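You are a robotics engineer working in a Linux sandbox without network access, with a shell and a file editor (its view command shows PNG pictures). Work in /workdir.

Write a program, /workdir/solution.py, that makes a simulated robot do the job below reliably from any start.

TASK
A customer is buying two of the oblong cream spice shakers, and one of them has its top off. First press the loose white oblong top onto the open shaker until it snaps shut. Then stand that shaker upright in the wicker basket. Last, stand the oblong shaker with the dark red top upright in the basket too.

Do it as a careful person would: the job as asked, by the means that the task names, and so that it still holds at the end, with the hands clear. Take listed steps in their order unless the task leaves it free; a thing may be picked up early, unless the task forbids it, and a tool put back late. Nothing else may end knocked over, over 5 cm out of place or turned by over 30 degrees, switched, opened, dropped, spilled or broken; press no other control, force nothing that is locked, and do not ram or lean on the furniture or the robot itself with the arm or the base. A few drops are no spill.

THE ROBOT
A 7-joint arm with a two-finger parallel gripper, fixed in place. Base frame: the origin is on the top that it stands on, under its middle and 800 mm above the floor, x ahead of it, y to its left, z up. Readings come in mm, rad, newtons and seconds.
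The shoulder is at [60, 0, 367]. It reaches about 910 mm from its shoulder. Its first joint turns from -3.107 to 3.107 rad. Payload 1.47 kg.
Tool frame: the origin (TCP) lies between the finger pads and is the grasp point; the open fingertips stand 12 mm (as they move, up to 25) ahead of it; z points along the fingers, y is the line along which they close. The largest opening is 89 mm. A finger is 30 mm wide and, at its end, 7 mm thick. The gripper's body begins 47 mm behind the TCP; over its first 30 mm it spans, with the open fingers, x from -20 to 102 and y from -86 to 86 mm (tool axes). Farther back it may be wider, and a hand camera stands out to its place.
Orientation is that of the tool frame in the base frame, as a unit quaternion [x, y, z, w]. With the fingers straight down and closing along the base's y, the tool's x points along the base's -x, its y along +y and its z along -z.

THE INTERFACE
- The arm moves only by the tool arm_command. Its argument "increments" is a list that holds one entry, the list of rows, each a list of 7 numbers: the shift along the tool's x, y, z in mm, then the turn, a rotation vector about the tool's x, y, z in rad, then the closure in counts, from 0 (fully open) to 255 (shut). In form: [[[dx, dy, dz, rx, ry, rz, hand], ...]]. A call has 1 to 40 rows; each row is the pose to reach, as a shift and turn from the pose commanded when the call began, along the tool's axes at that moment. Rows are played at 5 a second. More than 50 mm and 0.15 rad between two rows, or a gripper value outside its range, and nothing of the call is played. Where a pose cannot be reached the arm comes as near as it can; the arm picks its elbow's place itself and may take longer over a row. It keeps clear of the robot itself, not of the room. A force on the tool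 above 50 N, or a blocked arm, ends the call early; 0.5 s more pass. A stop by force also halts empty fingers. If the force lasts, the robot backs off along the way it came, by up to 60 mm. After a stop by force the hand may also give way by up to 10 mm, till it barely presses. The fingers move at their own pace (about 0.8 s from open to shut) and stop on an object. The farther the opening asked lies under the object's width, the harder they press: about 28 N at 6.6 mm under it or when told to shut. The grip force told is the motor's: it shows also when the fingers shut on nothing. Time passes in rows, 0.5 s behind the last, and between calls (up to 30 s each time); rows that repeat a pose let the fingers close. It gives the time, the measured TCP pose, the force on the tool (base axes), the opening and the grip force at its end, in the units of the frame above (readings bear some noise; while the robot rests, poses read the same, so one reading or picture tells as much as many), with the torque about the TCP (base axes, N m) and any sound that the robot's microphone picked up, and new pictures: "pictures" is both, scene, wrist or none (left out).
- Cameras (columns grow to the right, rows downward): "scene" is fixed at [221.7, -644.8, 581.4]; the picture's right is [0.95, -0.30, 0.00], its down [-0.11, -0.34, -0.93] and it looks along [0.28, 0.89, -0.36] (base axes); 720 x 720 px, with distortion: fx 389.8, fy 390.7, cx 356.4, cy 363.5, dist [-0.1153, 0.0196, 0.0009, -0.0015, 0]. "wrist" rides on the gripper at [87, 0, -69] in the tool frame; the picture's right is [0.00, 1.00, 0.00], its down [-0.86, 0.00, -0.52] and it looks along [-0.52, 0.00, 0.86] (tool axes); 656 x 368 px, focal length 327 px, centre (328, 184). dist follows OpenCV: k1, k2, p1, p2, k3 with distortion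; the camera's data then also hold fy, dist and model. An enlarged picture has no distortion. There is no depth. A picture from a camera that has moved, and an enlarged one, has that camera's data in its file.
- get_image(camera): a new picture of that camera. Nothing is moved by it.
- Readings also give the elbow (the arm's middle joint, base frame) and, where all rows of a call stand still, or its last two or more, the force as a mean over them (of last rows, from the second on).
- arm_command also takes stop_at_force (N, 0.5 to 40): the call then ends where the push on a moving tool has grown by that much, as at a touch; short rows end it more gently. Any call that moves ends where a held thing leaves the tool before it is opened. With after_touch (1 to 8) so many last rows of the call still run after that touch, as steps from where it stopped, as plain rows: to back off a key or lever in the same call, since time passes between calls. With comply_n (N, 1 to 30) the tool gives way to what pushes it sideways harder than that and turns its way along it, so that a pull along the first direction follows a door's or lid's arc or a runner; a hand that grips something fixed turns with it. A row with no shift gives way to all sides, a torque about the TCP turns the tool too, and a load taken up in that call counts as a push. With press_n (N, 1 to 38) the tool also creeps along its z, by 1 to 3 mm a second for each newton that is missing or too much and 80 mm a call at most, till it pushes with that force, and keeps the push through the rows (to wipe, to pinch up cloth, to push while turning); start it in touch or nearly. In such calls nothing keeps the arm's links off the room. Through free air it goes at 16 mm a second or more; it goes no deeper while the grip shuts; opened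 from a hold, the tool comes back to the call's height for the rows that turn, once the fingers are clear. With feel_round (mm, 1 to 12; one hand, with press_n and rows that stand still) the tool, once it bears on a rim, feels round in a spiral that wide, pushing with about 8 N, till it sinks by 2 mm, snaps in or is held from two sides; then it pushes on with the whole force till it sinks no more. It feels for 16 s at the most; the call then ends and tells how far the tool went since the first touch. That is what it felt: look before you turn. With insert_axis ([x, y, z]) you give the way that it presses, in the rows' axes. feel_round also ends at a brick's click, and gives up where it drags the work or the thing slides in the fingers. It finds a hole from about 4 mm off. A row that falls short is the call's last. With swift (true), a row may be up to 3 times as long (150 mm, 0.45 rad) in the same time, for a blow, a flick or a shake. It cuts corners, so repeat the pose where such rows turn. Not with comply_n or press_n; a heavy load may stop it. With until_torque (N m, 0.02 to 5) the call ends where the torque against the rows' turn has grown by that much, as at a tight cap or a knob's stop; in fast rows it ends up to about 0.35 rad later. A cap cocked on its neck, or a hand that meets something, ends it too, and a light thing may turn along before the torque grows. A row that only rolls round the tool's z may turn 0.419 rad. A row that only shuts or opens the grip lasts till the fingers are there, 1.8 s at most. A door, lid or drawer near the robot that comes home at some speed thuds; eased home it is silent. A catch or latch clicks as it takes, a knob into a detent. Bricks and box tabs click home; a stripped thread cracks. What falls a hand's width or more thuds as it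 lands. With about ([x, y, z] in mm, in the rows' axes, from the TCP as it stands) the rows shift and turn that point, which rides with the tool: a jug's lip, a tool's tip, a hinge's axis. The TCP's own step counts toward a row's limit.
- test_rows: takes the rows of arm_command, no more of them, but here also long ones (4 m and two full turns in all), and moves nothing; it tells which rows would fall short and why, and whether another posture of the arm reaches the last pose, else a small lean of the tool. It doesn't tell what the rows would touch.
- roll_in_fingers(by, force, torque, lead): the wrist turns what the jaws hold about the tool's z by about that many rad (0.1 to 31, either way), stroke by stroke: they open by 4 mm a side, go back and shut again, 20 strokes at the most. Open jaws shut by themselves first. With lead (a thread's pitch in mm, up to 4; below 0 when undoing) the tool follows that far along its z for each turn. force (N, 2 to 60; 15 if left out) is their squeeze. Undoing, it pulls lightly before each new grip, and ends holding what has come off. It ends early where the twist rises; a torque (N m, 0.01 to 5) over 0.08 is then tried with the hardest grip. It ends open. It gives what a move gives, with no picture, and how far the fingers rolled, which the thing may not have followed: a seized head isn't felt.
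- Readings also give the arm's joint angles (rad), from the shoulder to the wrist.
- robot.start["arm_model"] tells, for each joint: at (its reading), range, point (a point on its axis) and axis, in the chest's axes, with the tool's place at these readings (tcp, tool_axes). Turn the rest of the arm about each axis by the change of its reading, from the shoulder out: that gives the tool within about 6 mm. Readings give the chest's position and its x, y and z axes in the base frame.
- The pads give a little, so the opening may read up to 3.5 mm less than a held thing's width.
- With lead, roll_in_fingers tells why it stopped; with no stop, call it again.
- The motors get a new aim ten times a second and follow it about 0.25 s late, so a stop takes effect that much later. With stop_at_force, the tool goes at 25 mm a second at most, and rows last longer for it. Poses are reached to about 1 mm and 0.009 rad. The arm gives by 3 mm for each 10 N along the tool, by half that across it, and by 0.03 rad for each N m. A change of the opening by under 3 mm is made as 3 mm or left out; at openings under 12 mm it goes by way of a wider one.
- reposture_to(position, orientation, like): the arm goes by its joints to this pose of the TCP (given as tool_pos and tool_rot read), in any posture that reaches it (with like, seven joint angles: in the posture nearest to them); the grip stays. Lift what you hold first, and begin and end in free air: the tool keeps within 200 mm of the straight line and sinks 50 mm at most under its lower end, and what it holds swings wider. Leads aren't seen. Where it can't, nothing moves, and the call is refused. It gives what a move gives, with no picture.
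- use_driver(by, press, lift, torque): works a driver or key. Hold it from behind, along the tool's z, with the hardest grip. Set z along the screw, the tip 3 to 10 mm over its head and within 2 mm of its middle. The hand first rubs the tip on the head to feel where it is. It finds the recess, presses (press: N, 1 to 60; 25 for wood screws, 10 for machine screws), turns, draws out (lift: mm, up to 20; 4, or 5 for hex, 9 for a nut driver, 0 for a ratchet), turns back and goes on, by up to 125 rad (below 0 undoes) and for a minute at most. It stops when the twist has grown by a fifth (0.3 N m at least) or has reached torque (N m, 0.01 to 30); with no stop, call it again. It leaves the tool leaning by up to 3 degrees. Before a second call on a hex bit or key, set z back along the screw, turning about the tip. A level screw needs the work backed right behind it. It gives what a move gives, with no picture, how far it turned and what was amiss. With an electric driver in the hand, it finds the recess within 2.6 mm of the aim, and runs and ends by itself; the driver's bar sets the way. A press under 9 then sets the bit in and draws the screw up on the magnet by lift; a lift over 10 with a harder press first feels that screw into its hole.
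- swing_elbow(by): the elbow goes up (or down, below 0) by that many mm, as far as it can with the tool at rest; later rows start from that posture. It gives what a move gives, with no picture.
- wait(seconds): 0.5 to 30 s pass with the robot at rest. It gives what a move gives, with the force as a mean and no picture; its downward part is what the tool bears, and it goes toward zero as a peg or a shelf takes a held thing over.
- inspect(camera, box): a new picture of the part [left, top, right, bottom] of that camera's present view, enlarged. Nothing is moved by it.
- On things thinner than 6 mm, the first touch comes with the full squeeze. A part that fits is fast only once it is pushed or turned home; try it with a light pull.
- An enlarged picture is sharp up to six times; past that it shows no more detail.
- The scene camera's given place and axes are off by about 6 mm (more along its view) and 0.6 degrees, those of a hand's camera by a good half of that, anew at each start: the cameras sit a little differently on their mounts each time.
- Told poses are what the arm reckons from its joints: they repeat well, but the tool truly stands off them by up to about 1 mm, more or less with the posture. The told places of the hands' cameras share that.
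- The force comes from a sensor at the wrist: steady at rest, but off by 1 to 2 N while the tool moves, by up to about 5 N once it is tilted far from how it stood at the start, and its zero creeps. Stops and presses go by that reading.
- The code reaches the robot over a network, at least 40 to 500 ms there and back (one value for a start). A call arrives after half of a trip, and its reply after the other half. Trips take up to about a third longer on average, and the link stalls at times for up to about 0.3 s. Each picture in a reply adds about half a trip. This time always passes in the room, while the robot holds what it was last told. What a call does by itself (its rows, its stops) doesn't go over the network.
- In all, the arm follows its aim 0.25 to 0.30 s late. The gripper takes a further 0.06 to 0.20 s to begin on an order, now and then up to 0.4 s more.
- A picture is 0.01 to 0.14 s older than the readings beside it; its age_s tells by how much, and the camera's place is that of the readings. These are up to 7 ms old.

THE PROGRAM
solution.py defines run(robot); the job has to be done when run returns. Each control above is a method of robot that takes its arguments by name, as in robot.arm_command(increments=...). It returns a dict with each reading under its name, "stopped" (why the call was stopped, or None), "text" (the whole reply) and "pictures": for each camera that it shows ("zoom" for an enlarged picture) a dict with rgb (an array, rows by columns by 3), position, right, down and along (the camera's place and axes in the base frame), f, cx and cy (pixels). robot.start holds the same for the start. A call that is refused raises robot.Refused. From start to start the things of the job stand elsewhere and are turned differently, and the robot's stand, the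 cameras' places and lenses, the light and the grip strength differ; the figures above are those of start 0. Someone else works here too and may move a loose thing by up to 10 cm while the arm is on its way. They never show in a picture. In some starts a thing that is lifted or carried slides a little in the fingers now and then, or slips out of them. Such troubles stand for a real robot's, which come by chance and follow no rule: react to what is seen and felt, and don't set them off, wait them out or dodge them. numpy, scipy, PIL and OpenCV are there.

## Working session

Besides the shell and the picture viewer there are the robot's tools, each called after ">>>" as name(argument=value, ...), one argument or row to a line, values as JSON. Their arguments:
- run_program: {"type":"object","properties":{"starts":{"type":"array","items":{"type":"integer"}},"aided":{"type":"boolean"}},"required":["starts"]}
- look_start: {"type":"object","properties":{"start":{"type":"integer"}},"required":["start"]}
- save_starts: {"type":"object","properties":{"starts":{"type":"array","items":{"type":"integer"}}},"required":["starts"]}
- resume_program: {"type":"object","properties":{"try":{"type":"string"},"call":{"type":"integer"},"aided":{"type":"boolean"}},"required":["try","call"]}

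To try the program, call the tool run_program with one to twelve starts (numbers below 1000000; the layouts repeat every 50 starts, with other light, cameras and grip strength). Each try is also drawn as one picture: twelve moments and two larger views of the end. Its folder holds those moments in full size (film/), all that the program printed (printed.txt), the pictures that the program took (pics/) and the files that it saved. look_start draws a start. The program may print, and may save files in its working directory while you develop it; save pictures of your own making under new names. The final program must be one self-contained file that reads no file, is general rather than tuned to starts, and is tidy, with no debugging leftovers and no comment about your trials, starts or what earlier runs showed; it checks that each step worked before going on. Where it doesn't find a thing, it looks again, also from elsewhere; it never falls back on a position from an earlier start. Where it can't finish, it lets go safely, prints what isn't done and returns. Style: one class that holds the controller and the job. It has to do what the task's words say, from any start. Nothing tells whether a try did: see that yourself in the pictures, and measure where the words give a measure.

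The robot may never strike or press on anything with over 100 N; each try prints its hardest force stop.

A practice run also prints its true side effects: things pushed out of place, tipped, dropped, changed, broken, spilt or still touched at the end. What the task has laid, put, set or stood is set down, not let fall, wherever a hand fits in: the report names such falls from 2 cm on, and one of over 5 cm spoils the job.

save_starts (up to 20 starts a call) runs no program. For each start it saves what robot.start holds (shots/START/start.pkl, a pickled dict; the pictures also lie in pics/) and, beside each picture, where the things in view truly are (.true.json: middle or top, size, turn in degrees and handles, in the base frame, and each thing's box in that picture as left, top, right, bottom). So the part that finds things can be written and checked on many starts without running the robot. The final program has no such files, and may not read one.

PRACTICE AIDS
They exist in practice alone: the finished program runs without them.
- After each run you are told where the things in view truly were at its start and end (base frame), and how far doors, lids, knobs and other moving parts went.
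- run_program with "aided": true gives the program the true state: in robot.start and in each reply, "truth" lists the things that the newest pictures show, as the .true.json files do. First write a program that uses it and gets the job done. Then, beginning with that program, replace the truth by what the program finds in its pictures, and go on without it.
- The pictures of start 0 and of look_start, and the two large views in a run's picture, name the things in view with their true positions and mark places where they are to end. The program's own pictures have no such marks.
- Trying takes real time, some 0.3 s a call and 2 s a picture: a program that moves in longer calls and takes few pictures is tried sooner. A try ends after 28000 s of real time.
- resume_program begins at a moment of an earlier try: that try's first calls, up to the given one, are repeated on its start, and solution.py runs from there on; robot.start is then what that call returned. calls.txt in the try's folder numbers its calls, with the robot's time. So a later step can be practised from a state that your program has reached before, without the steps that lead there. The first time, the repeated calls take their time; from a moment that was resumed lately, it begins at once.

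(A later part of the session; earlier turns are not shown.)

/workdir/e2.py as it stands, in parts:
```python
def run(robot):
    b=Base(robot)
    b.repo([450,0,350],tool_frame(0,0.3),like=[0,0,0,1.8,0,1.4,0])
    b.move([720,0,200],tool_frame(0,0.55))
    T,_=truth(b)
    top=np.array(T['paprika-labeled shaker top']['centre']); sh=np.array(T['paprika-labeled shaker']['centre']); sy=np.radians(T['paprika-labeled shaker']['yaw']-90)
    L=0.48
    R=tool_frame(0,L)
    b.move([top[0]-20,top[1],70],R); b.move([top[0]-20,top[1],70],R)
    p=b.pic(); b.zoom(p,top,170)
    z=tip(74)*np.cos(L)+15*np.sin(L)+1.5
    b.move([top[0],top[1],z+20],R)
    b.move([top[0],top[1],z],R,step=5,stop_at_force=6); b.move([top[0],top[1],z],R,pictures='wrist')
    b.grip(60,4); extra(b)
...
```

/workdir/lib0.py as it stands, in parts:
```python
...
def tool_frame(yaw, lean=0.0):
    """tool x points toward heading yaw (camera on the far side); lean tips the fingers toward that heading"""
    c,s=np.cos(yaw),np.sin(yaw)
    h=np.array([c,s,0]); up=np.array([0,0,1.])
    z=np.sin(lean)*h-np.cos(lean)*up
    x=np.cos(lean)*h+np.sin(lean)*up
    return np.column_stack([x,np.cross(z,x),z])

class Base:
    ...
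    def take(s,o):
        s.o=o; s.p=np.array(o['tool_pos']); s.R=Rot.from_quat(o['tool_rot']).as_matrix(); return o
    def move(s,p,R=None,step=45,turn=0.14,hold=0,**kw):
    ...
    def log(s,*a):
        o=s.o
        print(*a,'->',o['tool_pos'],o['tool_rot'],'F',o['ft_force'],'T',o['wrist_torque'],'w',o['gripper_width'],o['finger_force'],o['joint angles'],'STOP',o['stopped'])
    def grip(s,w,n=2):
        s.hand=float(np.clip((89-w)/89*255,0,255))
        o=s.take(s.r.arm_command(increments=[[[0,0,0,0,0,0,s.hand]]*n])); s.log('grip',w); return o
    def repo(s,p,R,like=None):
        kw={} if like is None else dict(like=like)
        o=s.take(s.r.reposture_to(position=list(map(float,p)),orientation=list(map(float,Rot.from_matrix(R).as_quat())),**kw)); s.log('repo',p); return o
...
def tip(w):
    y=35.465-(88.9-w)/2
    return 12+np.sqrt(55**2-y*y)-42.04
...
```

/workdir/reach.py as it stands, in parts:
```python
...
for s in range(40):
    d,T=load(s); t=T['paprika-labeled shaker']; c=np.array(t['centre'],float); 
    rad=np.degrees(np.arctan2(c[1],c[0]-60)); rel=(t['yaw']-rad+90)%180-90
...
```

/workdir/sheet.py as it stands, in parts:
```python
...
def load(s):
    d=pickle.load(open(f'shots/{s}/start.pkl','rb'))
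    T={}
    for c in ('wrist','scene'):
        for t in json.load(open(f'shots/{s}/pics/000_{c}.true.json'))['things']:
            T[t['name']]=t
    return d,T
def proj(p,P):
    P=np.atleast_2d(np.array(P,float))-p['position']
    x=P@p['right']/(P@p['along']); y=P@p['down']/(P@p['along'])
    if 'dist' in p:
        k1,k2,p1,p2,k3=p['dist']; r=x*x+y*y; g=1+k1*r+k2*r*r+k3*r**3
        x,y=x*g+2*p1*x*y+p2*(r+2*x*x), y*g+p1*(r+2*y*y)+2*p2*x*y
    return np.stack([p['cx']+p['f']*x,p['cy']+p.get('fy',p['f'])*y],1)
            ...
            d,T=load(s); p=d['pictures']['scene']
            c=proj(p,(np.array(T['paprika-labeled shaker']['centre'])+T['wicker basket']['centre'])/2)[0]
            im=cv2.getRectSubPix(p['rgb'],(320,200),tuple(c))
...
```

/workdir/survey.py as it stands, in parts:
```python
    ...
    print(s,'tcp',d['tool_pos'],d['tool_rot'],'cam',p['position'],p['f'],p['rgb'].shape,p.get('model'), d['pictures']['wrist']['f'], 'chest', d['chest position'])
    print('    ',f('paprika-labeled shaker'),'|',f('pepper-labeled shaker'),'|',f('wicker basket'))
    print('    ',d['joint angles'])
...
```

```bash
cd /workdir; cat > fing.py <<'E'
from sheet import *
ims=[];allim=[]
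C=np.array([87,0,-69.])
for s in range(40):
    d,T=load(s); p=d['pictures']['wrist']; allim.append(p['rgb'])
    if s<8:
        from scipy.spatial.transform import Rotation as Rot
        R=Rot.from_quat(d['tool_rot']).as_matrix()
        print(R.T@(p['position']-d['tool_pos']), R.T@p['along'])
        im=cv2.resize(p['rgb'][228:,100:600],None,fx=2,fy=2,interpolation=cv2.INTER_CUBIC)
        for sg in (-1,1):
            for x,y,z in [(15,44.45,12),(-15,44.45,12),(15,51.45,12),(15,44.45,-20)]:
                q=proj(p,d['tool_pos']+R@[x,sg*y,z])[0]
                cv2.circle(im,(int((q[0]-100)*2),int((q[1]-228)*2)),3,(0,255,0),-1)
        ims.append(im)
cv2.imwrite('view/m.png',np.vstack([np.hstack(ims[i:i+2]) for i in range(0,8,2)])[...,::-1])
E
python3 fing.py
```

```text
[ 87.13922672  -0.36077328 -69.52672155] [-0.51801176 -0.00121176  0.85536498]
[ 87.1   0.2 -69.6] [-0.5181 -0.0013  0.8553]
[ 86.36199381  -0.3659101  -69.47209608] [-5.18691031e-01  2.69748191e-04  8.54939221e-01]
[ 87.1   0.6 -69.7] [-0.5171 -0.001   0.8559]
[ 86.6   0.9 -69.4] [-0.5181 -0.0019  0.8553]
[ 87.13905172  -0.12586095 -69.22586095] [-5.18710729e-01 -6.35710729e-04  8.54964289e-01]
[ 86.5  -0.5 -69.5] [-5.175e-01 -8.000e-04  8.556e-01]
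[ 87.1  -0.5 -69.4] [-5.172e-01  3.000e-04  8.559e-01]
```

View /workdir/view/m.png

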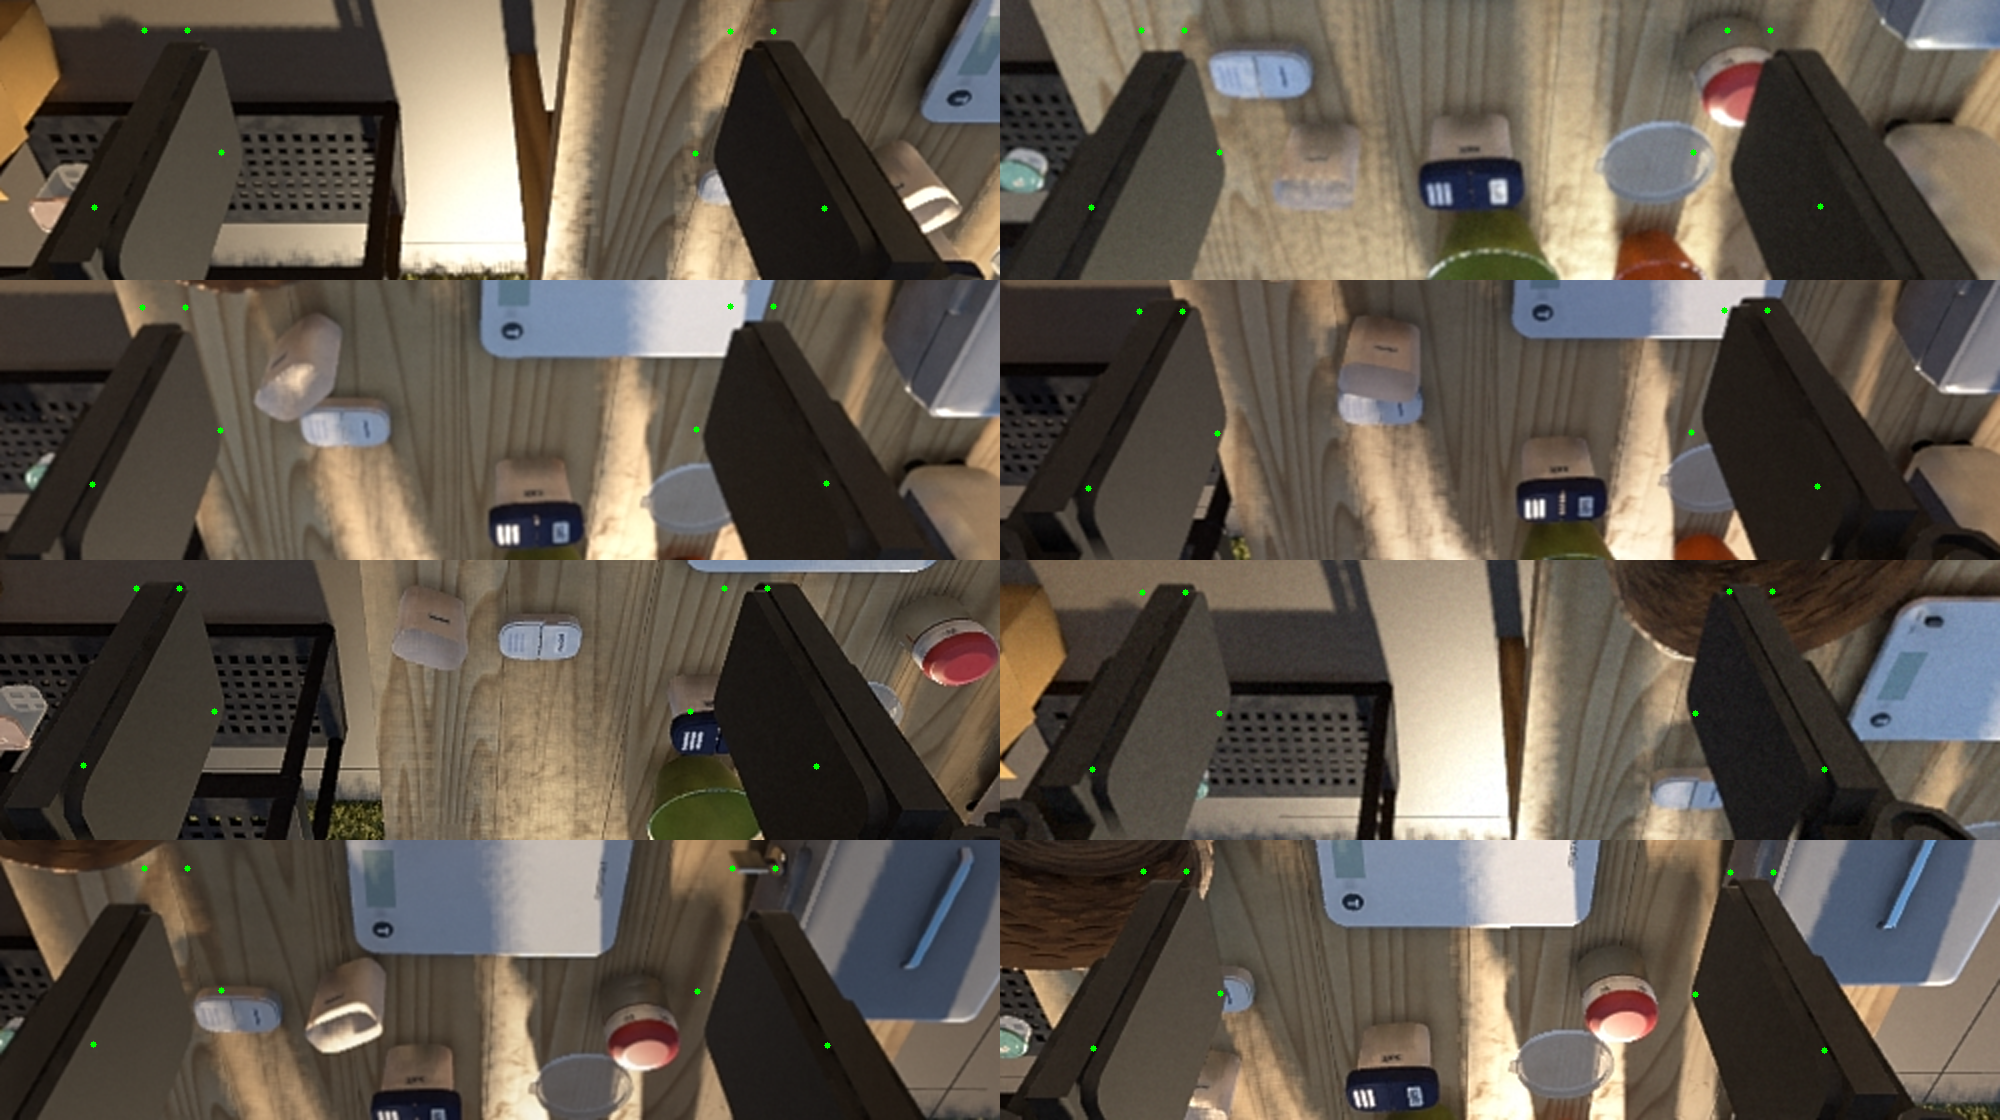

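```bash
cd /workdir; cat > e4.py <<'E'
S=np.array([60,0,367.]); UP=np.array([0,0,1.])
def wd(p,R):
    z=R[:,2]; v=p-247*z-S; a=v@z
    return np.hypot(a,np.linalg.norm(v-a*z)-76)
def wrap(a,per=np.pi): return (a+per/2)%per-per/2
def radial(p): return np.arctan2(p[1],p[0]-60)
class J(Base):
    data=[]; T={}
    def log(s,*a):
        o=s.o
        print(*a,'->',o['tool_pos'],'F',o['ft_force'],'w',o['gripper_width'],o['finger_force'],np.round(o['joint angles'],2).tolist(),(o['stopped'] or '')[:110],[l for l in o['text'].split('\n') if not l.startswith(('time','tool_','ft_','wrist_t','gripper_','finger_','joint','elbow','chest','mean','stopped'))])
    def see(s,tag):
        o=s.r.get_image(camera='wrist'); T={t['name']:t for t in o['truth']}
        for k,t in T.items():
            if k in s.T and k!='coin' and np.linalg.norm(np.subtract(t['centre'],s.T[k]['centre']))>6 and 'flap' not in k: print('   CHANGED',k,s.T[k]['centre'],s.T[k].get('yaw'),'->',t['centre'],t.get('yaw'),t.get('tilt'))
        s.T.update(T)
        s.data.append(dict(tag=tag,pic=o['pictures']['wrist'],p=s.p,R=s.R,w=s.o['gripper_width'],truth=dict(s.T),seen=list(T),keys=list(o)))
        pickle.dump(s.data,open('data.pkl','wb'))
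    def get(s,n):
        t=s.T[n]; return np.array([*t['centre'][:2],0.]),np.radians(t['yaw'])
    def shift(s,d,step=20,**kw):
        return s.move(s.p+d,s.R,step=step,**kw)
    def travel(s,p,R,z=170):
        if s.p[2]<z-15: s.shift([0,0,z-s.p[2]],step=35)
        s.move([p[0],p[1],max(z,p[2])],R); s.move(p,R)
    def plan(s,c,yaw,size,zf,shorts=(0,),both=True):
        best=None; rad=radial(c)
        for k,w in ((0,size[1]),(1,size[0])):
            if w>80 or (k and not both): continue
            for dl in (0,0.15,-0.15,0.3,-0.3):
                h=rad+wrap(yaw+k*np.pi/2-rad)+dl
                for L in np.radians(np.arange(0,56,2.5)):
                    for sh in shorts:
                        R=tool_frame(h,L); p=c+[0,0,zf(w,L)]-sh*R[:,2]
                        if wd(p,R)>641: continue
                        cost=L+0.2*k+3*abs(dl)+sh/25
                        if best is None or cost<best[0]: best=(cost,p,R,w,h,L,dl,sh)
        print('PLAN',best and (np.round(best[1]),best[3],np.round(np.degrees(best[4:7])),best[7]))
        return best
    def pick(s,name,size,zf,shorts=(0,),both=True):
        for _ in range(3):
            c,yaw=s.get(name); g=s.plan(c,yaw,size,zf,shorts,both)
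            _,p,R,w,h,L,dl,sh=g
            s.hand=0
            s.travel(p-70*R[:,2],R,z=150); s.see('hover '+name)
            if np.linalg.norm(s.get(name)[0]-c)<3: break
        if w<70: s.grip(w+24)
        s.move(p-25*R[:,2],R,step=20)
        s.move(p,R,step=10,stop_at_force=6); s.move(p,R)
        s.grip(w-12,3); s.see('held '+name)
        return g
    def overhead(s,c,tag,z=210):
        R=tool_frame(radial(c),0.545); p=c+[0,0,z]-R@[87,0,-69]
        if wd(p,R)>635:
            R=tool_frame(radial(c),0.8); p=c+[0,0,z]-R@[87,0,-69]-0.25*z*np.array([np.cos(radial(c)),np.sin(radial(c)),0])
        s.travel(p,R,z=150); s.see(tag)
    def spot(s,c):
        bc,by=s.get('wicker basket'); best=None
        for x in range(300,800,10):
            for y in range(-300,600,10):
                q=np.array([x,y,0.])
                if np.hypot(x-60,y)>690: continue
                e=Rot.from_euler('z',-by).apply(q-bc); k=np.hypot(e[0]/131,e[1]/106.5); cl=np.linalg.norm(e)*(1-1/max(k,1e-3))
                t=s.T['kitchen scale']; e=np.abs(Rot.from_euler('z',-t['yaw'],degrees=True).apply(q-t['centre'])[:2])-[85,110]
                cl=min(cl,np.linalg.norm(np.maximum(e,0))+15,np.linalg.norm(q-s.get(TOP)[0])-25)
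                r,ry=s.get(RED); e=Rot.from_euler('z',-ry-np.pi/2).apply(q-r); cl=min(cl,e[1]+160+20)
                cost=np.linalg.norm(q-c)-5*min(cl,80)
                if best is None or cost<best[0]: best=(cost,q,cl)
        print('SPOT',best); return best[1]
    def basket(s,name,size,side):
        g=s.pick(name,size,lambda w,L:tip(w)+47,both=False)
        z0=s.p[2]
        s.shift([0,0,40]); s.see('lifted '+name); s.shift([0,0,70])
        bc,by=s.get('wicker basket')
        ax=np.array([np.cos(by),np.sin(by),0]); ax*=np.sign(ax@(s.get(TOP)[0]-s.get(RED)[0])) if side>0 else 1
        if side>0: s.ax=ax
        q=bc+side*42*s.ax; R=tool_frame(radial(q)+wrap(by+np.pi/2-radial(q)),g[5])
        s.move(q+[0,0,z0+110],R); s.see('over basket')
        s.move(q+[0,0,z0+25],R,step=20); s.move(q+[0,0,z0],R,step=4,stop_at_force=4)
        s.grip(62); s.shift([0,0,110]); s.hand=0; s.move(s.p+[0,0,30]); s.see('placed '+name)
SH,TOP,RED='paprika-labeled shaker','paprika-labeled shaker top','pepper-labeled shaker'
def run(robot):
    b=J(robot)
    b.T.update({t['name']:t for t in robot.start['truth']})
    b.shift([0,0,410-b.p[2]],step=45)
    b.repo([420,0,400],tool_frame(0,0.545),like=[0,-0.7,0,2.6,0,0.6,0])
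    for h,d in ((0,290),(0,520),(0,740),(0.6,700)):
        b.move([60+d*np.cos(h),d*np.sin(h),376],tool_frame(h,0.545)); b.see('survey')
    b.overhead(b.get(TOP)[0],'over top',z=260)
    b.overhead(b.get(SH)[0],'over open',z=260)
    c,yaw=b.get(SH)
    if np.hypot(c[0]-60,c[1])>690 or abs(wrap(yaw+np.pi/2-radial(c)))>1.1:
        g=b.pick(SH,(64,39),lambda w,L:40+14*np.cos(L),shorts=(0,6,12,18))
        off=b.R.T@(b.get(SH)[0]-b.p); rel=b.get(SH)[1]-g[4]
        q=b.spot(b.get(SH)[0]); h=radial(q)+wrap(np.pi/2-rel)*0.5
        R=tool_frame(h,g[5]); p=q-R@off
        b.shift([0,0,24]); b.move(p+[0,0,24],R,step=25); b.see('carried')
        b.move(p+[0,0,8],R); b.move(p-[0,0,4],R,step=3,stop_at_force=3)
        b.grip(min(89,g[3]+24)); b.shift(-20*R[:,2]+[0,0,60]); b.hand=0
        b.overhead(q,'over open',z=260)
    g=b.pick(TOP,(78,47),lambda w,L:tip(w)*np.cos(L)+15*np.sin(L)+1.5)
    b.shift([0,0,80]); b.see('lifted top')
    t=b.T[TOP]; off=b.R.T@(np.array([*t['centre'][:2],t['foot_top_z'][0]])-b.p); rel=np.radians(t['yaw'])-g[4]
    c,yaw=b.get(SH); h=radial(c)+wrap(yaw-rel-radial(c)); R=tool_frame(h,g[5]); p=c+[0,0,52]-R@off
    H=np.array([np.cos(h),np.sin(h),0])
    b.move(p+[0,0,32]-55*H,R); b.move(p+[0,0,32]-55*H,R); b.see('aim')
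    b.move(p+[0,0,16],R,step=20); b.move(p+[0,0,16],R); b.see('above rim')
    b.move(p-[0,0,5],R,step=3,stop_at_force=5)
    b.grip(89); b.shift([0,0,60]); b.see('seated')
    c,yaw=b.get(TOP); R=tool_frame(radial(c)+wrap(yaw-radial(c)),0)
    b.hand=255; b.move(c+[0,0,135],R); b.move(c+[0,0,100],R); b.move(c+[0,0,80],R,step=3,stop_at_force=4)
    for f in (20,29,38):
        b.take(robot.arm_command(increments=[[[0,0,0,0,0,0,b.hand]]*6],press_n=f,comply_n=2)); b.log('press',f)
        if 'snap' in b.o['text']: break
    b.shift([0,0,60]); b.hand=0
    b.overhead(b.get('wicker basket')[0],'basket',z=380)
    b.basket(TOP,(78,47),1)
    b.overhead(b.get('wicker basket')[0],'basket',z=380)
    b.basket(RED,(100,47),-1)
    b.overhead(b.get('wicker basket')[0],'basket',z=380)
E
cat lib0.py e4.py > solution.py
```

```text
(no output)
```

>>> run_program(
  starts=[7],
  aided=true,
)

```text
start 7: the program crashed; ended at 21 s after 16 calls; force stops 0; side effects: none; picture: runs/008_start7/film.png
truly, at the start (base frame, mm): paprika-labeled shaker middle [907.0, -152.0, 30.0], turned -99.0 degrees; wicker basket middle [570.0, -195.0, 41.0], turned 101.0 degrees; pepper-labeled shaker middle [220.0, -130.0, 30.0], turned -90.0 degrees; spray bottle trigger middle [264.0, 236.0, 225.0], turned to -0.0 degrees (shut 0.0, open 20.0); spray bottle middle [270.0, 200.0, 135.0], turned -80.0 degrees; rubber stamp middle [410.0, 120.0, 39.0], turned 0.0 degrees; sponge middle [310.0, 30.0, 16.0]; marker cap middle [399.0, 189.0, 10.0], turned 8.0 degrees; coin middle [405.0, 10.0, 1.0], turned -20.0 degrees; coin middle [450.0, 10.0, 1.0], turned -90.0 degrees; marker pen middle [392.0, 240.0, 9.0], turned 8.0 degrees; scale power switch middle [548.0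, 14.0, 22.0], slid to 0.0 (shut 0.0, open 8.0); pepper-labeled shaker top middle [220.0, -130.0, 59.0], turned -90.0 degrees; kitchen scale middle [615.0, 100.0, 9.0], turned 0.0 degrees; pepper-labeled shaker flap middle [220.0, -154.0, 65.0], turned to -0.0 degrees (shut 0.0, open 120.0); ink pad middle [140.0, 160.0, 7.0], turned -90.0 degrees
truly, at the end (base frame, mm): paprika-labeled shaker middle [907.0, -152.0, 30.0], turned -99.0 degrees; wicker basket middle [570.0, -195.0, 41.0], turned 101.0 degrees; pepper-labeled shaker middle [220.0, -130.0, 30.0], turned -90.0 degrees; paprika-labeled shaker flap middle [790.0, -149.0, 14.0], turned to -0.0 degrees (shut 0.0, open 120.0); paprika-labeled shaker top middle [790.0, -130.0, 8.0], turned -90.0 degrees; salt-labeled shaker flap middle [866.0, 20.0, 65.0], turned to -0.0 degrees (shut 0.0, open 120.0); salt-labeled shaker top middle [865.0, 40.0, 59.0], turned -86.0 degrees; salt-labeled shaker middle [865.0, 40.0, 30.0], turned -86.0 degrees; serving bowl middle [1015.0, 60.0, 30.0], turned -90.0 degrees; kitchen scale middle [615.0, 100.0, 9.0], turned 0.0 degrees; custard bowl lid middle [910.0, 206.0, 6.0], turned 0.0 degrees; mixing bowl lid middle [1210.0, 66.0, 79.0], turned 0.0 degrees; dial middle [770.0, 240.0, 48.0], turned to 0.0 degrees (shut 0.0, open 355.0); mixing bowl middle [1210.0, 70.0, 40.0], turned 0.0 degrees; kitchen timer middle [770.0, 240.0, 17.0], turned 0.0 degrees; custard bowl middle [1040.0, 220.0, 23.0], turned 0.0 degrees
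truly, parts that move: spray bottle trigger turns from 0 (shut) to 20 (open) degrees: -0 at the start, -0 to -0 on the way, -0 at the end; scale power switch slides from 0 (shut) to 8 (open) mm: 0 at the start, 0 to 0 on the way, 0 at the end; pepper-labeled shaker flap turns from 0 (shut) to 120 (open) degrees: -0 at the start, -0 to -0 on the way, -0 at the end; salt-labeled shaker flap turns from 0 (shut) to 120 (open) degrees: -0 at the start, -0 to -0 on the way, -0 at the end; paprika-labeled shaker flap turns from 0 (shut) to 120 (open) degrees: -0 at the start, -0 to -0 on the way, -0 at the end; dial turns from 0 (shut) to 355 (open) degrees: 0 at the start, 0 to 0 on the way, 0 at the end; kitchen scale tare button slides from 0 (shut) to 2 (open) mm: -0 at the start, -0 to -0 on the way, -0 at the end; cash box lid turns from 0 (shut) to 105 (open) degrees: -0 at the start, -0 to -0 on the way, -0 at the end
move [379.5  97.2 410. ] -> [379.2, 97.0, 410.3] F [-0.4, 0.4, -0.1] w 88.9 0.2 [1.14, -0.65, -0.62, 2.25, -0.36, 1.45, -2.48]  []
repo [420, 0, 400] -> [420.1, 0.4, 399.9] F [-0.4, 0.2, -0.4] w 88.9 0.1 [0.01, -0.84, -0.01, 2.72, -0.02, 0.72, 0.02]  []
move [350.   0. 376.] -> [349.4, -0.6, 375.8] F [-0.1, 0.3, -0.6] w 88.9 0.0 [0.01, -1.2, -0.01, 2.92, -0.02, 0.87, 0.01]  []
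move [580.   0. 376.] -> [579.9, 0.4, 376.0] F [-0.3, 0.4, -0.1] w 88.9 0.0 [0.01, -0.19, -0.01, 2.32, -0.01, 0.48, 0.01]  []
move [800.   0. 376.] -> [799.9, 1.0, 375.4] F [-0.3, 0.3, -0.2] w 88.9 0.1 [0.01, 0.55, -0.01, 1.36, 0.01, 0.68, -0.0]  []
move [637.7 395.2 376. ] -> [636.4, 394.0, 376.4] F [0.2, -0.4, -0.3] w 88.9 0.1 [0.42, 0.4, 0.21, 1.6, -0.14, 0.6, 0.08]  []
move [ 752.  -123.2  155.9] -> [753.3, -120.5, 154.0] F [-0.3, 0.0, -0.3] w 88.9 0.2 [-0.16, 0.75, -0.0, 1.72, 0.04, 0.13, -0.03]  []
move [ 752.  -123.2  155.9] -> [751.9, -123.0, 156.3] F [0.2, 0.1, 0.1] w 88.9 0.0 [-0.16, 0.74, -0.01, 1.73, 0.04, 0.13, -0.03]  []
move [ 869.  -145.2  155.9] -> [868.2, -146.8, 155.9] F [-0.3, 0.0, -0.3] w 88.9 0.0 [-0.17, 1.19, -0.02, 0.9, 0.03, 0.51, -0.01]  []
move [ 869.  -145.2  155.9] -> [869.4, -144.8, 156.0] F [-0.3, 0.0, -0.1] w 88.9 0.1 [-0.16, 1.19, -0.02, 0.89, 0.03, 0.51, -0.01]  []
PLAN None
Traceback (most recent call last):
  File "solution.py", line 153, in run
    g=b.pick(SH,(64,39),lambda w,L:40+14*np.cos(L),shorts=(0,6,12,18))
  File "solution.py", line 103, in pick
    _,p,R,w,h,L,dl,sh=g
    ^^^^^^^^^^^^^^^^^
TypeError: cannot unpack non-iterable NoneType object
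```

```bash
cd /workdir; python3 - <<'E'
s=open('e4.py').read()
s=s.replace("p=c+[0,0,zf(w,L)]-sh*R[:,2]","p=c+[0,0,zf(w,L)]-sh*R[:,2]-max(0,sh-4)*0.6*R[:,0]")
s=s.replace("lambda w,L:40+14*np.cos(L),shorts=(0,6,12,18)","lambda w,L:59,shorts=(3,7,11,15)")
open('e4.py','w').write(s)
E
cat lib0.py e4.py > solution.py
```

```text
(no output)
```

>>> run_program(
  starts=[7],
  aided=true,
)

```text
start 7: the program ran to its end; ended at 131 s after 110 calls; force stops 0; side effects: none; picture: runs/009_start7/film.png
truly, at the start (base frame, mm): paprika-labeled shaker middle [907.0, -152.0, 30.0], turned -99.0 degrees; wicker basket middle [570.0, -195.0, 41.0], turned 101.0 degrees; pepper-labeled shaker middle [220.0, -130.0, 30.0], turned -90.0 degrees; spray bottle trigger middle [264.0, 236.0, 225.0], turned to -0.0 degrees (shut 0.0, open 20.0); spray bottle middle [270.0, 200.0, 135.0], turned -80.0 degrees; rubber stamp middle [410.0, 120.0, 39.0], turned 0.0 degrees; sponge middle [310.0, 30.0, 16.0]; marker cap middle [399.0, 189.0, 10.0], turned 8.0 degrees; coin middle [405.0, 10.0, 1.0], turned -20.0 degrees; coin middle [450.0, 10.0, 1.0], turned -90.0 degrees; marker pen middle [392.0, 240.0, 9.0], turned 8.0 degrees; scale power switch middle [548.0, 14.0, 22.0], slid to 0.0 (shut 0.0, open 8.0); pepper-labeled shaker top middle [220.0, -130.0, 59.0], turned -90.0 degrees; kitchen scale middle [615.0, 100.0, 9.0], turned 0.0 degrees; pepper-labeled shaker flap middle [220.0, -154.0, 65.0], turned to -0.0 degrees (shut 0.0, open 120.0); ink pad middle [140.0, 160.0, 7.0], turned -90.0 degrees
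truly, at the end (base frame, mm): paprika-labeled shaker middle [578.0, -237.0, 37.0], turned 10.0 degrees; wicker basket middle [569.0, -196.0, 41.0], turned 101.0 degrees; pepper-labeled shaker middle [561.0, -155.0, 37.0], turned 11.0 degrees; pepper-labeled shaker top middle [561.0, -155.0, 66.0], turned 11.0 degrees; pepper-labeled shaker flap middle [584.0, -150.0, 72.0], turned to -0.0 degrees (shut 0.0, open 120.0); paprika-labeled shaker top middle [578.0, -237.0, 66.0], turned 11.0 degrees; paprika-labeled shaker flap middle [597.0, -233.0, 72.0], turned to -0.0 degrees (shut 0.0, open 120.0); scale power switch middle [548.0, 14.0, 22.0], slid to 0.0 (shut 0.0, open 8.0); coin middle [450.0, 10.0, 1.0], turned -90.0 degrees; kitchen scale tare button middle [670.0, 14.0, 19.0], slid to -0.0 (shut 0.0, open 2.0); coin middle [405.0, 10.0, 1.0], turned -20.0 degrees; kitchen scale middle [615.0, 100.0, 9.0], turned 0.0 degrees; sponge middle [310.0, 30.0, 16.0]; rubber stamp middle [410.0, 120.0, 39.0], turned 0.0 degrees; salt-labeled shaker flap middle [866.0, 20.0, 65.0], turned to -0.0 degrees (shut 0.0, open 120.0)
truly, parts that move: spray bottle trigger turns from 0 (shut) to 20 (open) degrees: -0 at the start, -0 to -0 on the way, -0 at the end; scale power switch slides from 0 (shut) to 8 (open) mm: 0 at the start, 0 to 0 on the way, 0 at the end; pepper-labeled shaker flap turns from 0 (shut) to 120 (open) degrees: -0 at the start, -0 to -0 on the way, -0 at the end; salt-labeled shaker flap turns from 0 (shut) to 120 (open) degrees: -0 at the start, -0 to -0 on the way, -0 at the end; paprika-labeled shaker flap turns from 0 (shut) to 120 (open) degrees: -0 at the start, -0 to -0 on the way, -0 at the end; dial turns from 0 (shut) to 355 (open)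 degrees: 0 at the start, 0 to 0 on the way, 0 at the end; kitchen scale tare button slides from 0 (shut) to 2 (open) mm: -0 at the start, -0 to -0 on the way, -0 at the end; cash box lid turns from 0 (shut) to 105 (open) degrees: -0 at the start, -0 to -0 on the way, -0 at the end
220. -130.   95.] -> [219.2, -129.3, 95.0] F [-0.2, 0.4, -0.4] w 71.0 0.0 [-0.46, -0.21, -0.39, 3.15, -0.44, 0.2, 1.16]  []
move [ 220. -130.   70.] -> [220.1, -130.2, 71.7] F [-0.3, 0.3, -0.4] w 71.0 0.1 [-0.18, -0.01, -0.54, 3.14, -0.1, 0.01, 0.94]  []
move [ 220. -130.   70.] -> [220.3, -130.2, 71.0] F [-0.2, 0.3, -0.4] w 71.0 0.1 [-0.18, 0.0, -0.54, 3.14, -0.09, 0.0, 0.94]  []
grip 35 -> [220.4, -130.3, 71.0] F [-0.9, 0.8, 4.0] w 47.2 27.8 [-0.18, 0.0, -0.54, 3.14, -0.09, 0.0, 0.94]  []
move [ 220.4 -130.3  111. ] -> [220.0, -130.3, 110.0] F [-0.6, -0.1, -0.5] w 47.2 27.6 [-0.3, -0.35, -0.64, 3.14, -0.64, 0.36, 1.27]  []
   CHANGED pepper-labeled shaker [221.0, -130.0, 30.0] -90.0 -> [220.0, -131.0, 69.0] -90.0 0
   CHANGED pepper-labeled shaker top [221.0, -130.0, 59.0] -90.0 -> [220.0, -131.0, 98.0] -90.0 0
move [ 220.  -130.3  180. ] -> [220.0, -129.7, 180.6] F [-0.1, 0.0, -0.6] w 47.2 27.7 [-0.3, -0.85, -0.56, 3.1, -0.54, 0.88, 1.25]  []
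move [ 561.  -154.8  181. ] -> [561.3, -155.9, 180.9] F [0.1, 0.0, -0.4] w 47.2 28.0 [0.25, 0.44, -0.59, 2.0, 0.34, 0.8, -0.73]  []
   CHANGED pepper-labeled shaker [220.0, -131.0, 69.0] -90.0 -> [561.0, -155.0, 140.0] 11.0 0
   CHANGED pepper-labeled shaker top [220.0, -131.0, 98.0] -90.0 -> [561.0, -155.0, 168.0] 11.0 0
move [ 561.  -154.8   96. ] -> [559.8, -154.5, 95.6] F [-0.1, 0.3, -0.7] w 47.2 27.4 [0.18, 0.62, -0.5, 2.0, 0.48, 0.64, -0.82]  []
move [ 561.  -154.8   71. ] -> [560.9, -154.9, 78.1] F [-0.4, 0.1, -0.3] w 47.2 28.1 [0.16, 0.66, -0.47, 1.99, 0.51, 0.61, -0.83] stopped in row 7: the force on the tool changed by as much as was asked; the commanded pose now lies on the ro []
grip 62 -> [560.9, -154.8, 78.1] F [-0.4, 0.2, -0.4] w 62.0 0.0 [0.16, 0.66, -0.47, 1.99, 0.51, 0.61, -0.83]  []
move [ 560.9 -154.8  188.1] -> [560.4, -154.9, 188.0] F [-0.4, 0.0, -0.4] w 62.0 0.1 [0.25, 0.43, -0.59, 1.99, 0.32, 0.82, -0.71]  []
move [ 560.4 -154.9  218. ] -> [560.7, -155.1, 217.9] F [-0.4, 0.0, -0.2] w 88.9 0.1 [0.26, 0.37, -0.61, 1.97, 0.27, 0.88, -0.69]  []
   CHANGED pepper-labeled shaker [561.0, -155.0, 140.0] 11.0 -> [561.0, -155.0, 37.0] 11.0 0
   CHANGED pepper-labeled shaker top [561.0, -155.0, 168.0] 11.0 -> [561.0, -155.0, 66.0] 11.0 0
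move [ 533.  -182.1  275.9] -> [532.8, -182.1, 275.7] F [-0.4, -0.3, 0.0] w 88.9 0.1 [0.32, -0.07, -0.72, 2.51, -0.22, 0.14, 0.18]  []
move [ 533.  -182.1  275.9] -> [532.5, -182.2, 275.6] F [-0.2, 0.0, -0.5] w 88.9 0.1 [0.34, -0.07, -0.73, 2.5, -0.18, 0.16, 0.13]  []
```

```bash
cd /workdir; cut -c1-230 runs/009_start7/printed.txt | sed -n 11,75p | sed 's/\[\]//'; ls runs/009_start7
```

```text
PLAN (array([ 892., -150.,   64.]), 64, array([-9., 48.,  0.]), 15)
move [ 840.7 -141.5  150. ] -> [840.9, -141.9, 150.0] F [-0.4, 0.2, -0.3] w 88.9 0.0 [-0.21, 1.04, 0.04, 1.4, 0.02, -0.12, -0.07]  
move [ 840.7 -141.5  111.6] -> [842.5, -141.7, 116.5] F [0.0, 0.0, 1.3] w 88.9 0.1 [-0.21, 1.13, 0.04, 1.34, 0.02, -0.16, -0.07]  
grip 88 -> [840.6, -141.2, 112.1] F [-0.4, 0.2, -0.1] w 88.9 0.0 [-0.21, 1.13, 0.04, 1.35, 0.02, -0.16, -0.07]  
move [ 873.5 -146.7   81.2] -> [874.1, -146.7, 81.9] F [-0.4, 0.0, 0.1] w 88.9 0.0 [-0.19, 1.35, 0.03, 1.01, 0.03, -0.04, -0.06]  
move [ 891.7 -149.6   64.3] -> [891.4, -149.0, 63.1] F [-0.2, 0.2, -0.2] w 88.9 0.1 [-0.19, 1.53, 0.04, 0.71, 0.02, 0.07, -0.07]  
move [ 891.7 -149.6   64.3] -> [891.4, -150.4, 64.9] F [-0.3, 0.2, -0.4] w 88.9 0.1 [-0.19, 1.53, 0.04, 0.71, 0.02, 0.07, -0.07]  
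grip 52 -> [891.3, -150.4, 64.7] F [-0.4, 0.1, -0.2] w 64.0 27.7 [-0.19, 1.53, 0.04, 0.71, 0.02, 0.07, -0.07]  
SPOT (np.float64(-161.22909458955834), array([710., -70.,   0.]), np.float64(75.0))
move [ 891.3 -150.4   88.7] -> [891.0, -149.5, 88.9] F [-0.1, 0.3, -0.7] w 64.0 27.4 [-0.19, 1.42, 0.03, 0.83, 0.02, 0.06, -0.06]  
move [694.4 -68.1  88.7] -> [695.0, -67.9, 88.3] F [-0.5, 0.0, -0.7] w 64.0 27.6 [-0.14, 0.87, 0.04, 2.06, 0.04, -0.62, -0.06]  
   CHANGED paprika-labeled shaker [907.0, -153.0, 30.0] -99.0 -> [711.0, -70.0, 53.0] -96.0 0
move [694.4 -68.1  72.7] -> [694.0, -68.1, 72.9] F [-0.4, 0.1, -0.5] w 64.0 27.6 [-0.14, 0.91, 0.05, 2.04, 0.03, -0.63, -0.06]  
move [694.4 -68.1  60.7] -> [695.6, -68.9, 65.2] F [-0.6, -0.1, 0.3] w 64.0 27.8 [-0.14, 0.93, 0.04, 2.02, 0.03, -0.64, -0.06] stopped in row 5: the force on the tool changed by as much as was asked; the commanded pose now lies on
grip 88 -> [694.7, -68.2, 65.3] F [-0.1, 0.6, 0.1] w 88.1 0.0 [-0.14, 0.93, 0.04, 2.02, 0.04, -0.64, -0.06]  
move [680.  -66.6 138.8] -> [680.1, -67.2, 138.7] F [-0.5, 0.1, -0.3] w 88.1 0.0 [-0.14, 0.69, 0.05, 2.19, 0.04, -0.56, -0.05]  
move [671.6 -65.9 155.9] -> [671.2, -65.8, 156.5] F [-0.5, 0.2, -0.4] w 88.1 0.0 [-0.11, 0.53, 0.01, 2.13, 0.06, -0.07, -0.06]  
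move [671.6 -65.9 155.9] -> [671.2, -65.4, 155.2] F [-0.4, 0.3, -0.4] w 88.1 0.1 [-0.09, 0.53, -0.0, 2.12, 0.06, -0.05, -0.06]  
   CHANGED paprika-labeled shaker [711.0, -70.0, 53.0] -96.0 -> [710.0, -70.0, 30.0] -96.0 0
PLAN (array([ 790., -130.,   20.]), 78, array([-0., 10.,  0.]), 0)
move [ 777.8 -130.   150. ] -> [778.3, -130.4, 149.4] F [0.0, 0.4, 0.2] w 88.1 0.0 [-0.21, 1.02, 0.03, 1.05, 0.01, 0.91, -0.19]  
move [ 777.8 -130.    88.8] -> [778.5, -130.3, 89.6] F [-0.3, 0.3, -0.3] w 88.1 0.0 [-0.21, 1.11, 0.03, 1.07, 0.01, 0.78, -0.2]  
move [ 785.7 -130.    44.5] -> [784.9, -130.4, 44.7] F [-0.4, 0.1, -0.5] w 88.1 0.1 [-0.2, 1.25, 0.03, 0.94, 0.0, 0.78, -0.2]  
move [ 790.  -130.    19.9] -> [790.1, -129.8, 19.7] F [-0.4, 0.0, -0.3] w 88.1 0.1 [-0.2, 1.36, 0.04, 0.8, 0.01, 0.81, -0.21]  
move [ 790.  -130.    19.9] -> [790.1, -129.7, 19.9] F [-0.5, 0.2, -0.3] w 88.1 0.1 [-0.19, 1.35, 0.02, 0.82, 0.0, 0.8, -0.19]  
grip 66 -> [790.3, -129.7, 20.3] F [-0.5, 0.1, 0.1] w 78.0 27.5 [-0.19, 1.35, 0.02, 0.82, 0.0, 0.8, -0.19]  
move [ 790.3 -129.7  100.3] -> [789.9, -130.4, 99.5] F [-0.3, 0.3, -0.3] w 77.6 27.8 [-0.2, 1.16, 0.03, 0.94, 0.01, 0.87, -0.19]  
   CHANGED paprika-labeled shaker top [790.0, -130.0, 8.0] -90.0 -> [790.0, -130.0, 86.0] -84.0 1
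move [656.  -59.  105.5] -> [656.0, -59.4, 105.6] F [-0.3, 0.1, -0.4] w 77.6 28.1 [-0.05, 0.65, -0.05, 1.87, 0.03, 0.45, 0.1]  
move [656.  -59.  105.5] -> [656.3, -58.2, 105.5] F [-0.3, 0.1, -0.3] w 77.6 28.3 [-0.03, 0.65, -0.06, 1.87, 0.01, 0.44, 0.12]  
   CHANGED paprika-labeled shaker top [790.0, -130.0, 86.0] -84.0 -> [656.0, -58.0, 92.0] -96.0 1
move [709.8 -70.4  89.5] -> [710.0, -71.3, 89.3] F [-0.3, -0.1, -0.1] w 77.6 27.7 [-0.07, 0.83, -0.04, 1.59, 0.03, 0.55, 0.09]  
move [709.8 -70.4  89.5] -> [709.2, -69.0, 89.0] F [-0.4, -0.2, -0.3] w 77.6 28.1 [-0.07, 0.83, -0.04, 1.59, 0.03, 0.55, 0.09]  
   CHANGED paprika-labeled shaker top [656.0, -58.0, 92.0] -96.0 -> [709.0, -69.0, 76.0] -96.0 0
move [709.8 -70.4  68.5] -> [710.4, -71.2, 73.5] F [-0.3, 0.5, 0.9] w 77.6 27.8 [-0.07, 0.87, -0.04, 1.58, 0.03, 0.52, 0.09] stopped in row 7: the force on the tool changed by as much as was asked; the commanded pose now lies on t
grip 89 -> [710.5, -71.2, 73.5] F [-0.2, 0.3, 0.1] w 88.9 0.1 [-0.07, 0.87, -0.04, 1.58, 0.03, 0.52, 0.09]  
move [710.5 -71.2 133.5] -> [709.7, -71.0, 132.7] F [-0.4, 0.2, -0.5] w 88.9 0.2 [-0.07, 0.74, -0.05, 1.6, 0.03, 0.62, 0.09]  
   CHANGED paprika-labeled shaker top [709.0, -69.0, 76.0] -96.0 -> [710.0, -71.0, 60.0] -96.0 0
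move [710. -71. 135.] -> [710.1, -71.5, 135.4] F [-0.8, -0.2, -0.4] w 0.0 22.5 [0.12, 0.88, -0.33, 1.34, 0.3, 0.97, 1.4]  
move [710. -71. 100.] -> [711.0, -70.5, 101.0] F [-0.4, -0.1, 0.1] w 0.0 22.5 [0.11, 0.95, -0.31, 1.33, 0.32, 0.92, 1.4]  
move [710. -71.  80.] -> [710.7, -70.3, 91.6] F [-0.3, 0.2, 0.3] w 0.0 23.0 [0.11, 0.96, -0.31, 1.33, 0.32, 0.9, 1.4] stopped in row 6: the force on the tool changed by as much as was asked; the commanded pose now lies on the ro [
press 20 -> [714.2, -70.8, 90.2] F [-4.1, -0.4, 19.1] w 0.0 21.8 [0.1, 0.97, -0.31, 1.31, 0.33, 0.9, 1.4]  ['heard: snap']
move [714.2 -70.8 150.2] -> [708.5, -69.8, 134.5] F [-0.6, 0.5, -0.8] w 0.0 22.5 [0.12, 0.88, -0.33, 1.34, 0.31, 0.98, 1.41]  
move [708.5 -69.8 150. ] -> [709.1, -70.1, 150.1] F [-0.1, 0.2, 0.1] w 88.9 0.0 [0.12, 0.86, -0.33, 1.34, 0.3, 1.0, 1.41]  
move [ 533.  -182.1  275.9] -> [532.3, -183.2, 276.2] F [-0.4, 0.0, 0.5] w 88.9 0.0 [0.08, -0.06, -0.47, 2.51, -0.12, 0.14, 0.09]  
move [ 533.  -182.1  275.9] -> [532.9, -181.8, 275.8] F [-0.5, 0.4, -0.4] w 88.9 0.1 [0.09, -0.06, -0.47, 2.51, -0.1, 0.15, 0.07]  
PLAN (array([710., -70.,  70.]), 47, array([-96.,   0.,   0.]), 0)
move [710. -70. 150.] -> [711.0, -70.1, 150.3] F [-0.2, 0.0, -0.2] w 88.9 0.0 [0.11, 0.86, -0.32, 1.32, 0.29, 1.0, 1.42]  
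move [710. -70. 140.] -> [709.5, -69.4, 139.8] F [-0.1, -0.1, 0.1] w 88.9 0.1 [0.11, 0.87, -0.32, 1.34, 0.29, 0.98, 1.41]  
grip 71 -> [709.5, -69.8, 139.9] F [-0.4, -0.1, 0.0] w 71.0 0.2 [0.11, 0.87, -0.32, 1.34, 0.29, 0.98, 1.41]  
move [710. -70.  95.] -> [710.6, -70.1, 95.4] F [-0.2, 0.3, 0.1] w 71.0 0.0 [0.1, 0.95, -0.3, 1.33, 0.31, 0.9, 1.4]  
move [710. -70.  70.] -> [710.0, -70.2, 69.7] F [-0.3, -0.1, -0.1] w 71.0 0.0 [0.09, 1.0, -0.29, 1.33, 0.32, 0.86, 1.4]  
move [710. -70.  70.] -> [709.9, -70.1, 69.9] F [-0.5, -0.2, -0.2] w 71.0 0.1 [0.1, 1.0, -0.29, 1.33, 0.32, 0.86, 1.4]  
grip 35 -> [709.9, -70.1, 70.0] F [-0.5, 0.3, 0.1] w 47.2 28.0 [0.1, 1.0, -0.29, 1.33, 0.32, 0.86, 1.4]  
move [709.9 -70.1 110. ] -> [709.4, -69.8, 109.2] F [-0.2, 0.0, -0.6] w 47.2 28.2 [0.11, 0.92, -0.3, 1.35, 0.3, 0.92, 1.41]  
   CHANGED paprika-labeled shaker [710.0, -70.0, 30.0] -97.0 -> [710.0, -70.0, 70.0] -97.0 0
   CHANGED paprika-labeled shaker top [710.0, -70.0, 59.0] -96.0 -> [710.0, -70.0, 98.0] -96.0 0
move [709.4 -69.8 179.2] -> [709.5, -69.7, 179.0] F [-0.3, 0.2, -0.8] w 47.2 27.5 [0.12, 0.81, -0.33, 1.33, 0.27, 1.04, 1.43]  
move [ 577.  -237.2  180. ] -> [578.5, -238.0, 180.9] F [-0.1, 0.0, -0.5] w 47.2 28.1 [-0.39, 0.5, -0.05, 1.8, 0.03, 0.84, -0.65]  
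   CHANGED paprika-labeled shaker [710.0, -70.0, 70.0] -97.0 -> [580.0, -238.0, 142.0] 10.0 0
   CHANGED paprika-labeled shaker top [710.0, -70.0, 98.0] -96.0 -> [580.0, -238.0, 170.0] 12.0 0
move [ 577.  -237.2   95. ] -> [577.1, -237.0, 95.1] F [-0.2, 0.1, -0.6] w 47.2 28.3 [-0.39, 0.66, -0.04, 1.82, 0.04, 0.65, -0.65]  
move [ 577.  -237.2   70. ] -> [576.8, -237.3, 76.7] F [-0.6, 0.3, 0.2] w 47.2 27.7 [-0.39, 0.7, -0.04, 1.82, 0.04, 0.62, -0.65] stopped in row 7: the force on the tool changed by as much as was asked; the commanded pose now lies 
grip 62 -> [576.8, -237.3, 76.7] F [-0.6, 0.1, -0.1] w 62.0 0.1 [-0.39, 0.7, -0.04, 1.82, 0.04, 0.62, -0.65]  
move [ 576.8 -237.3  186.7] -> [577.0, -238.3, 186.8] F [-0.4, 0.1, -0.5] w 62.0 0.1 [-0.39, 0.49, -0.05, 1.8, 0.03, 0.85, -0.64]  
calls.txt
data.pkl
film
film.png
pics
printed.txt
solution.py
```

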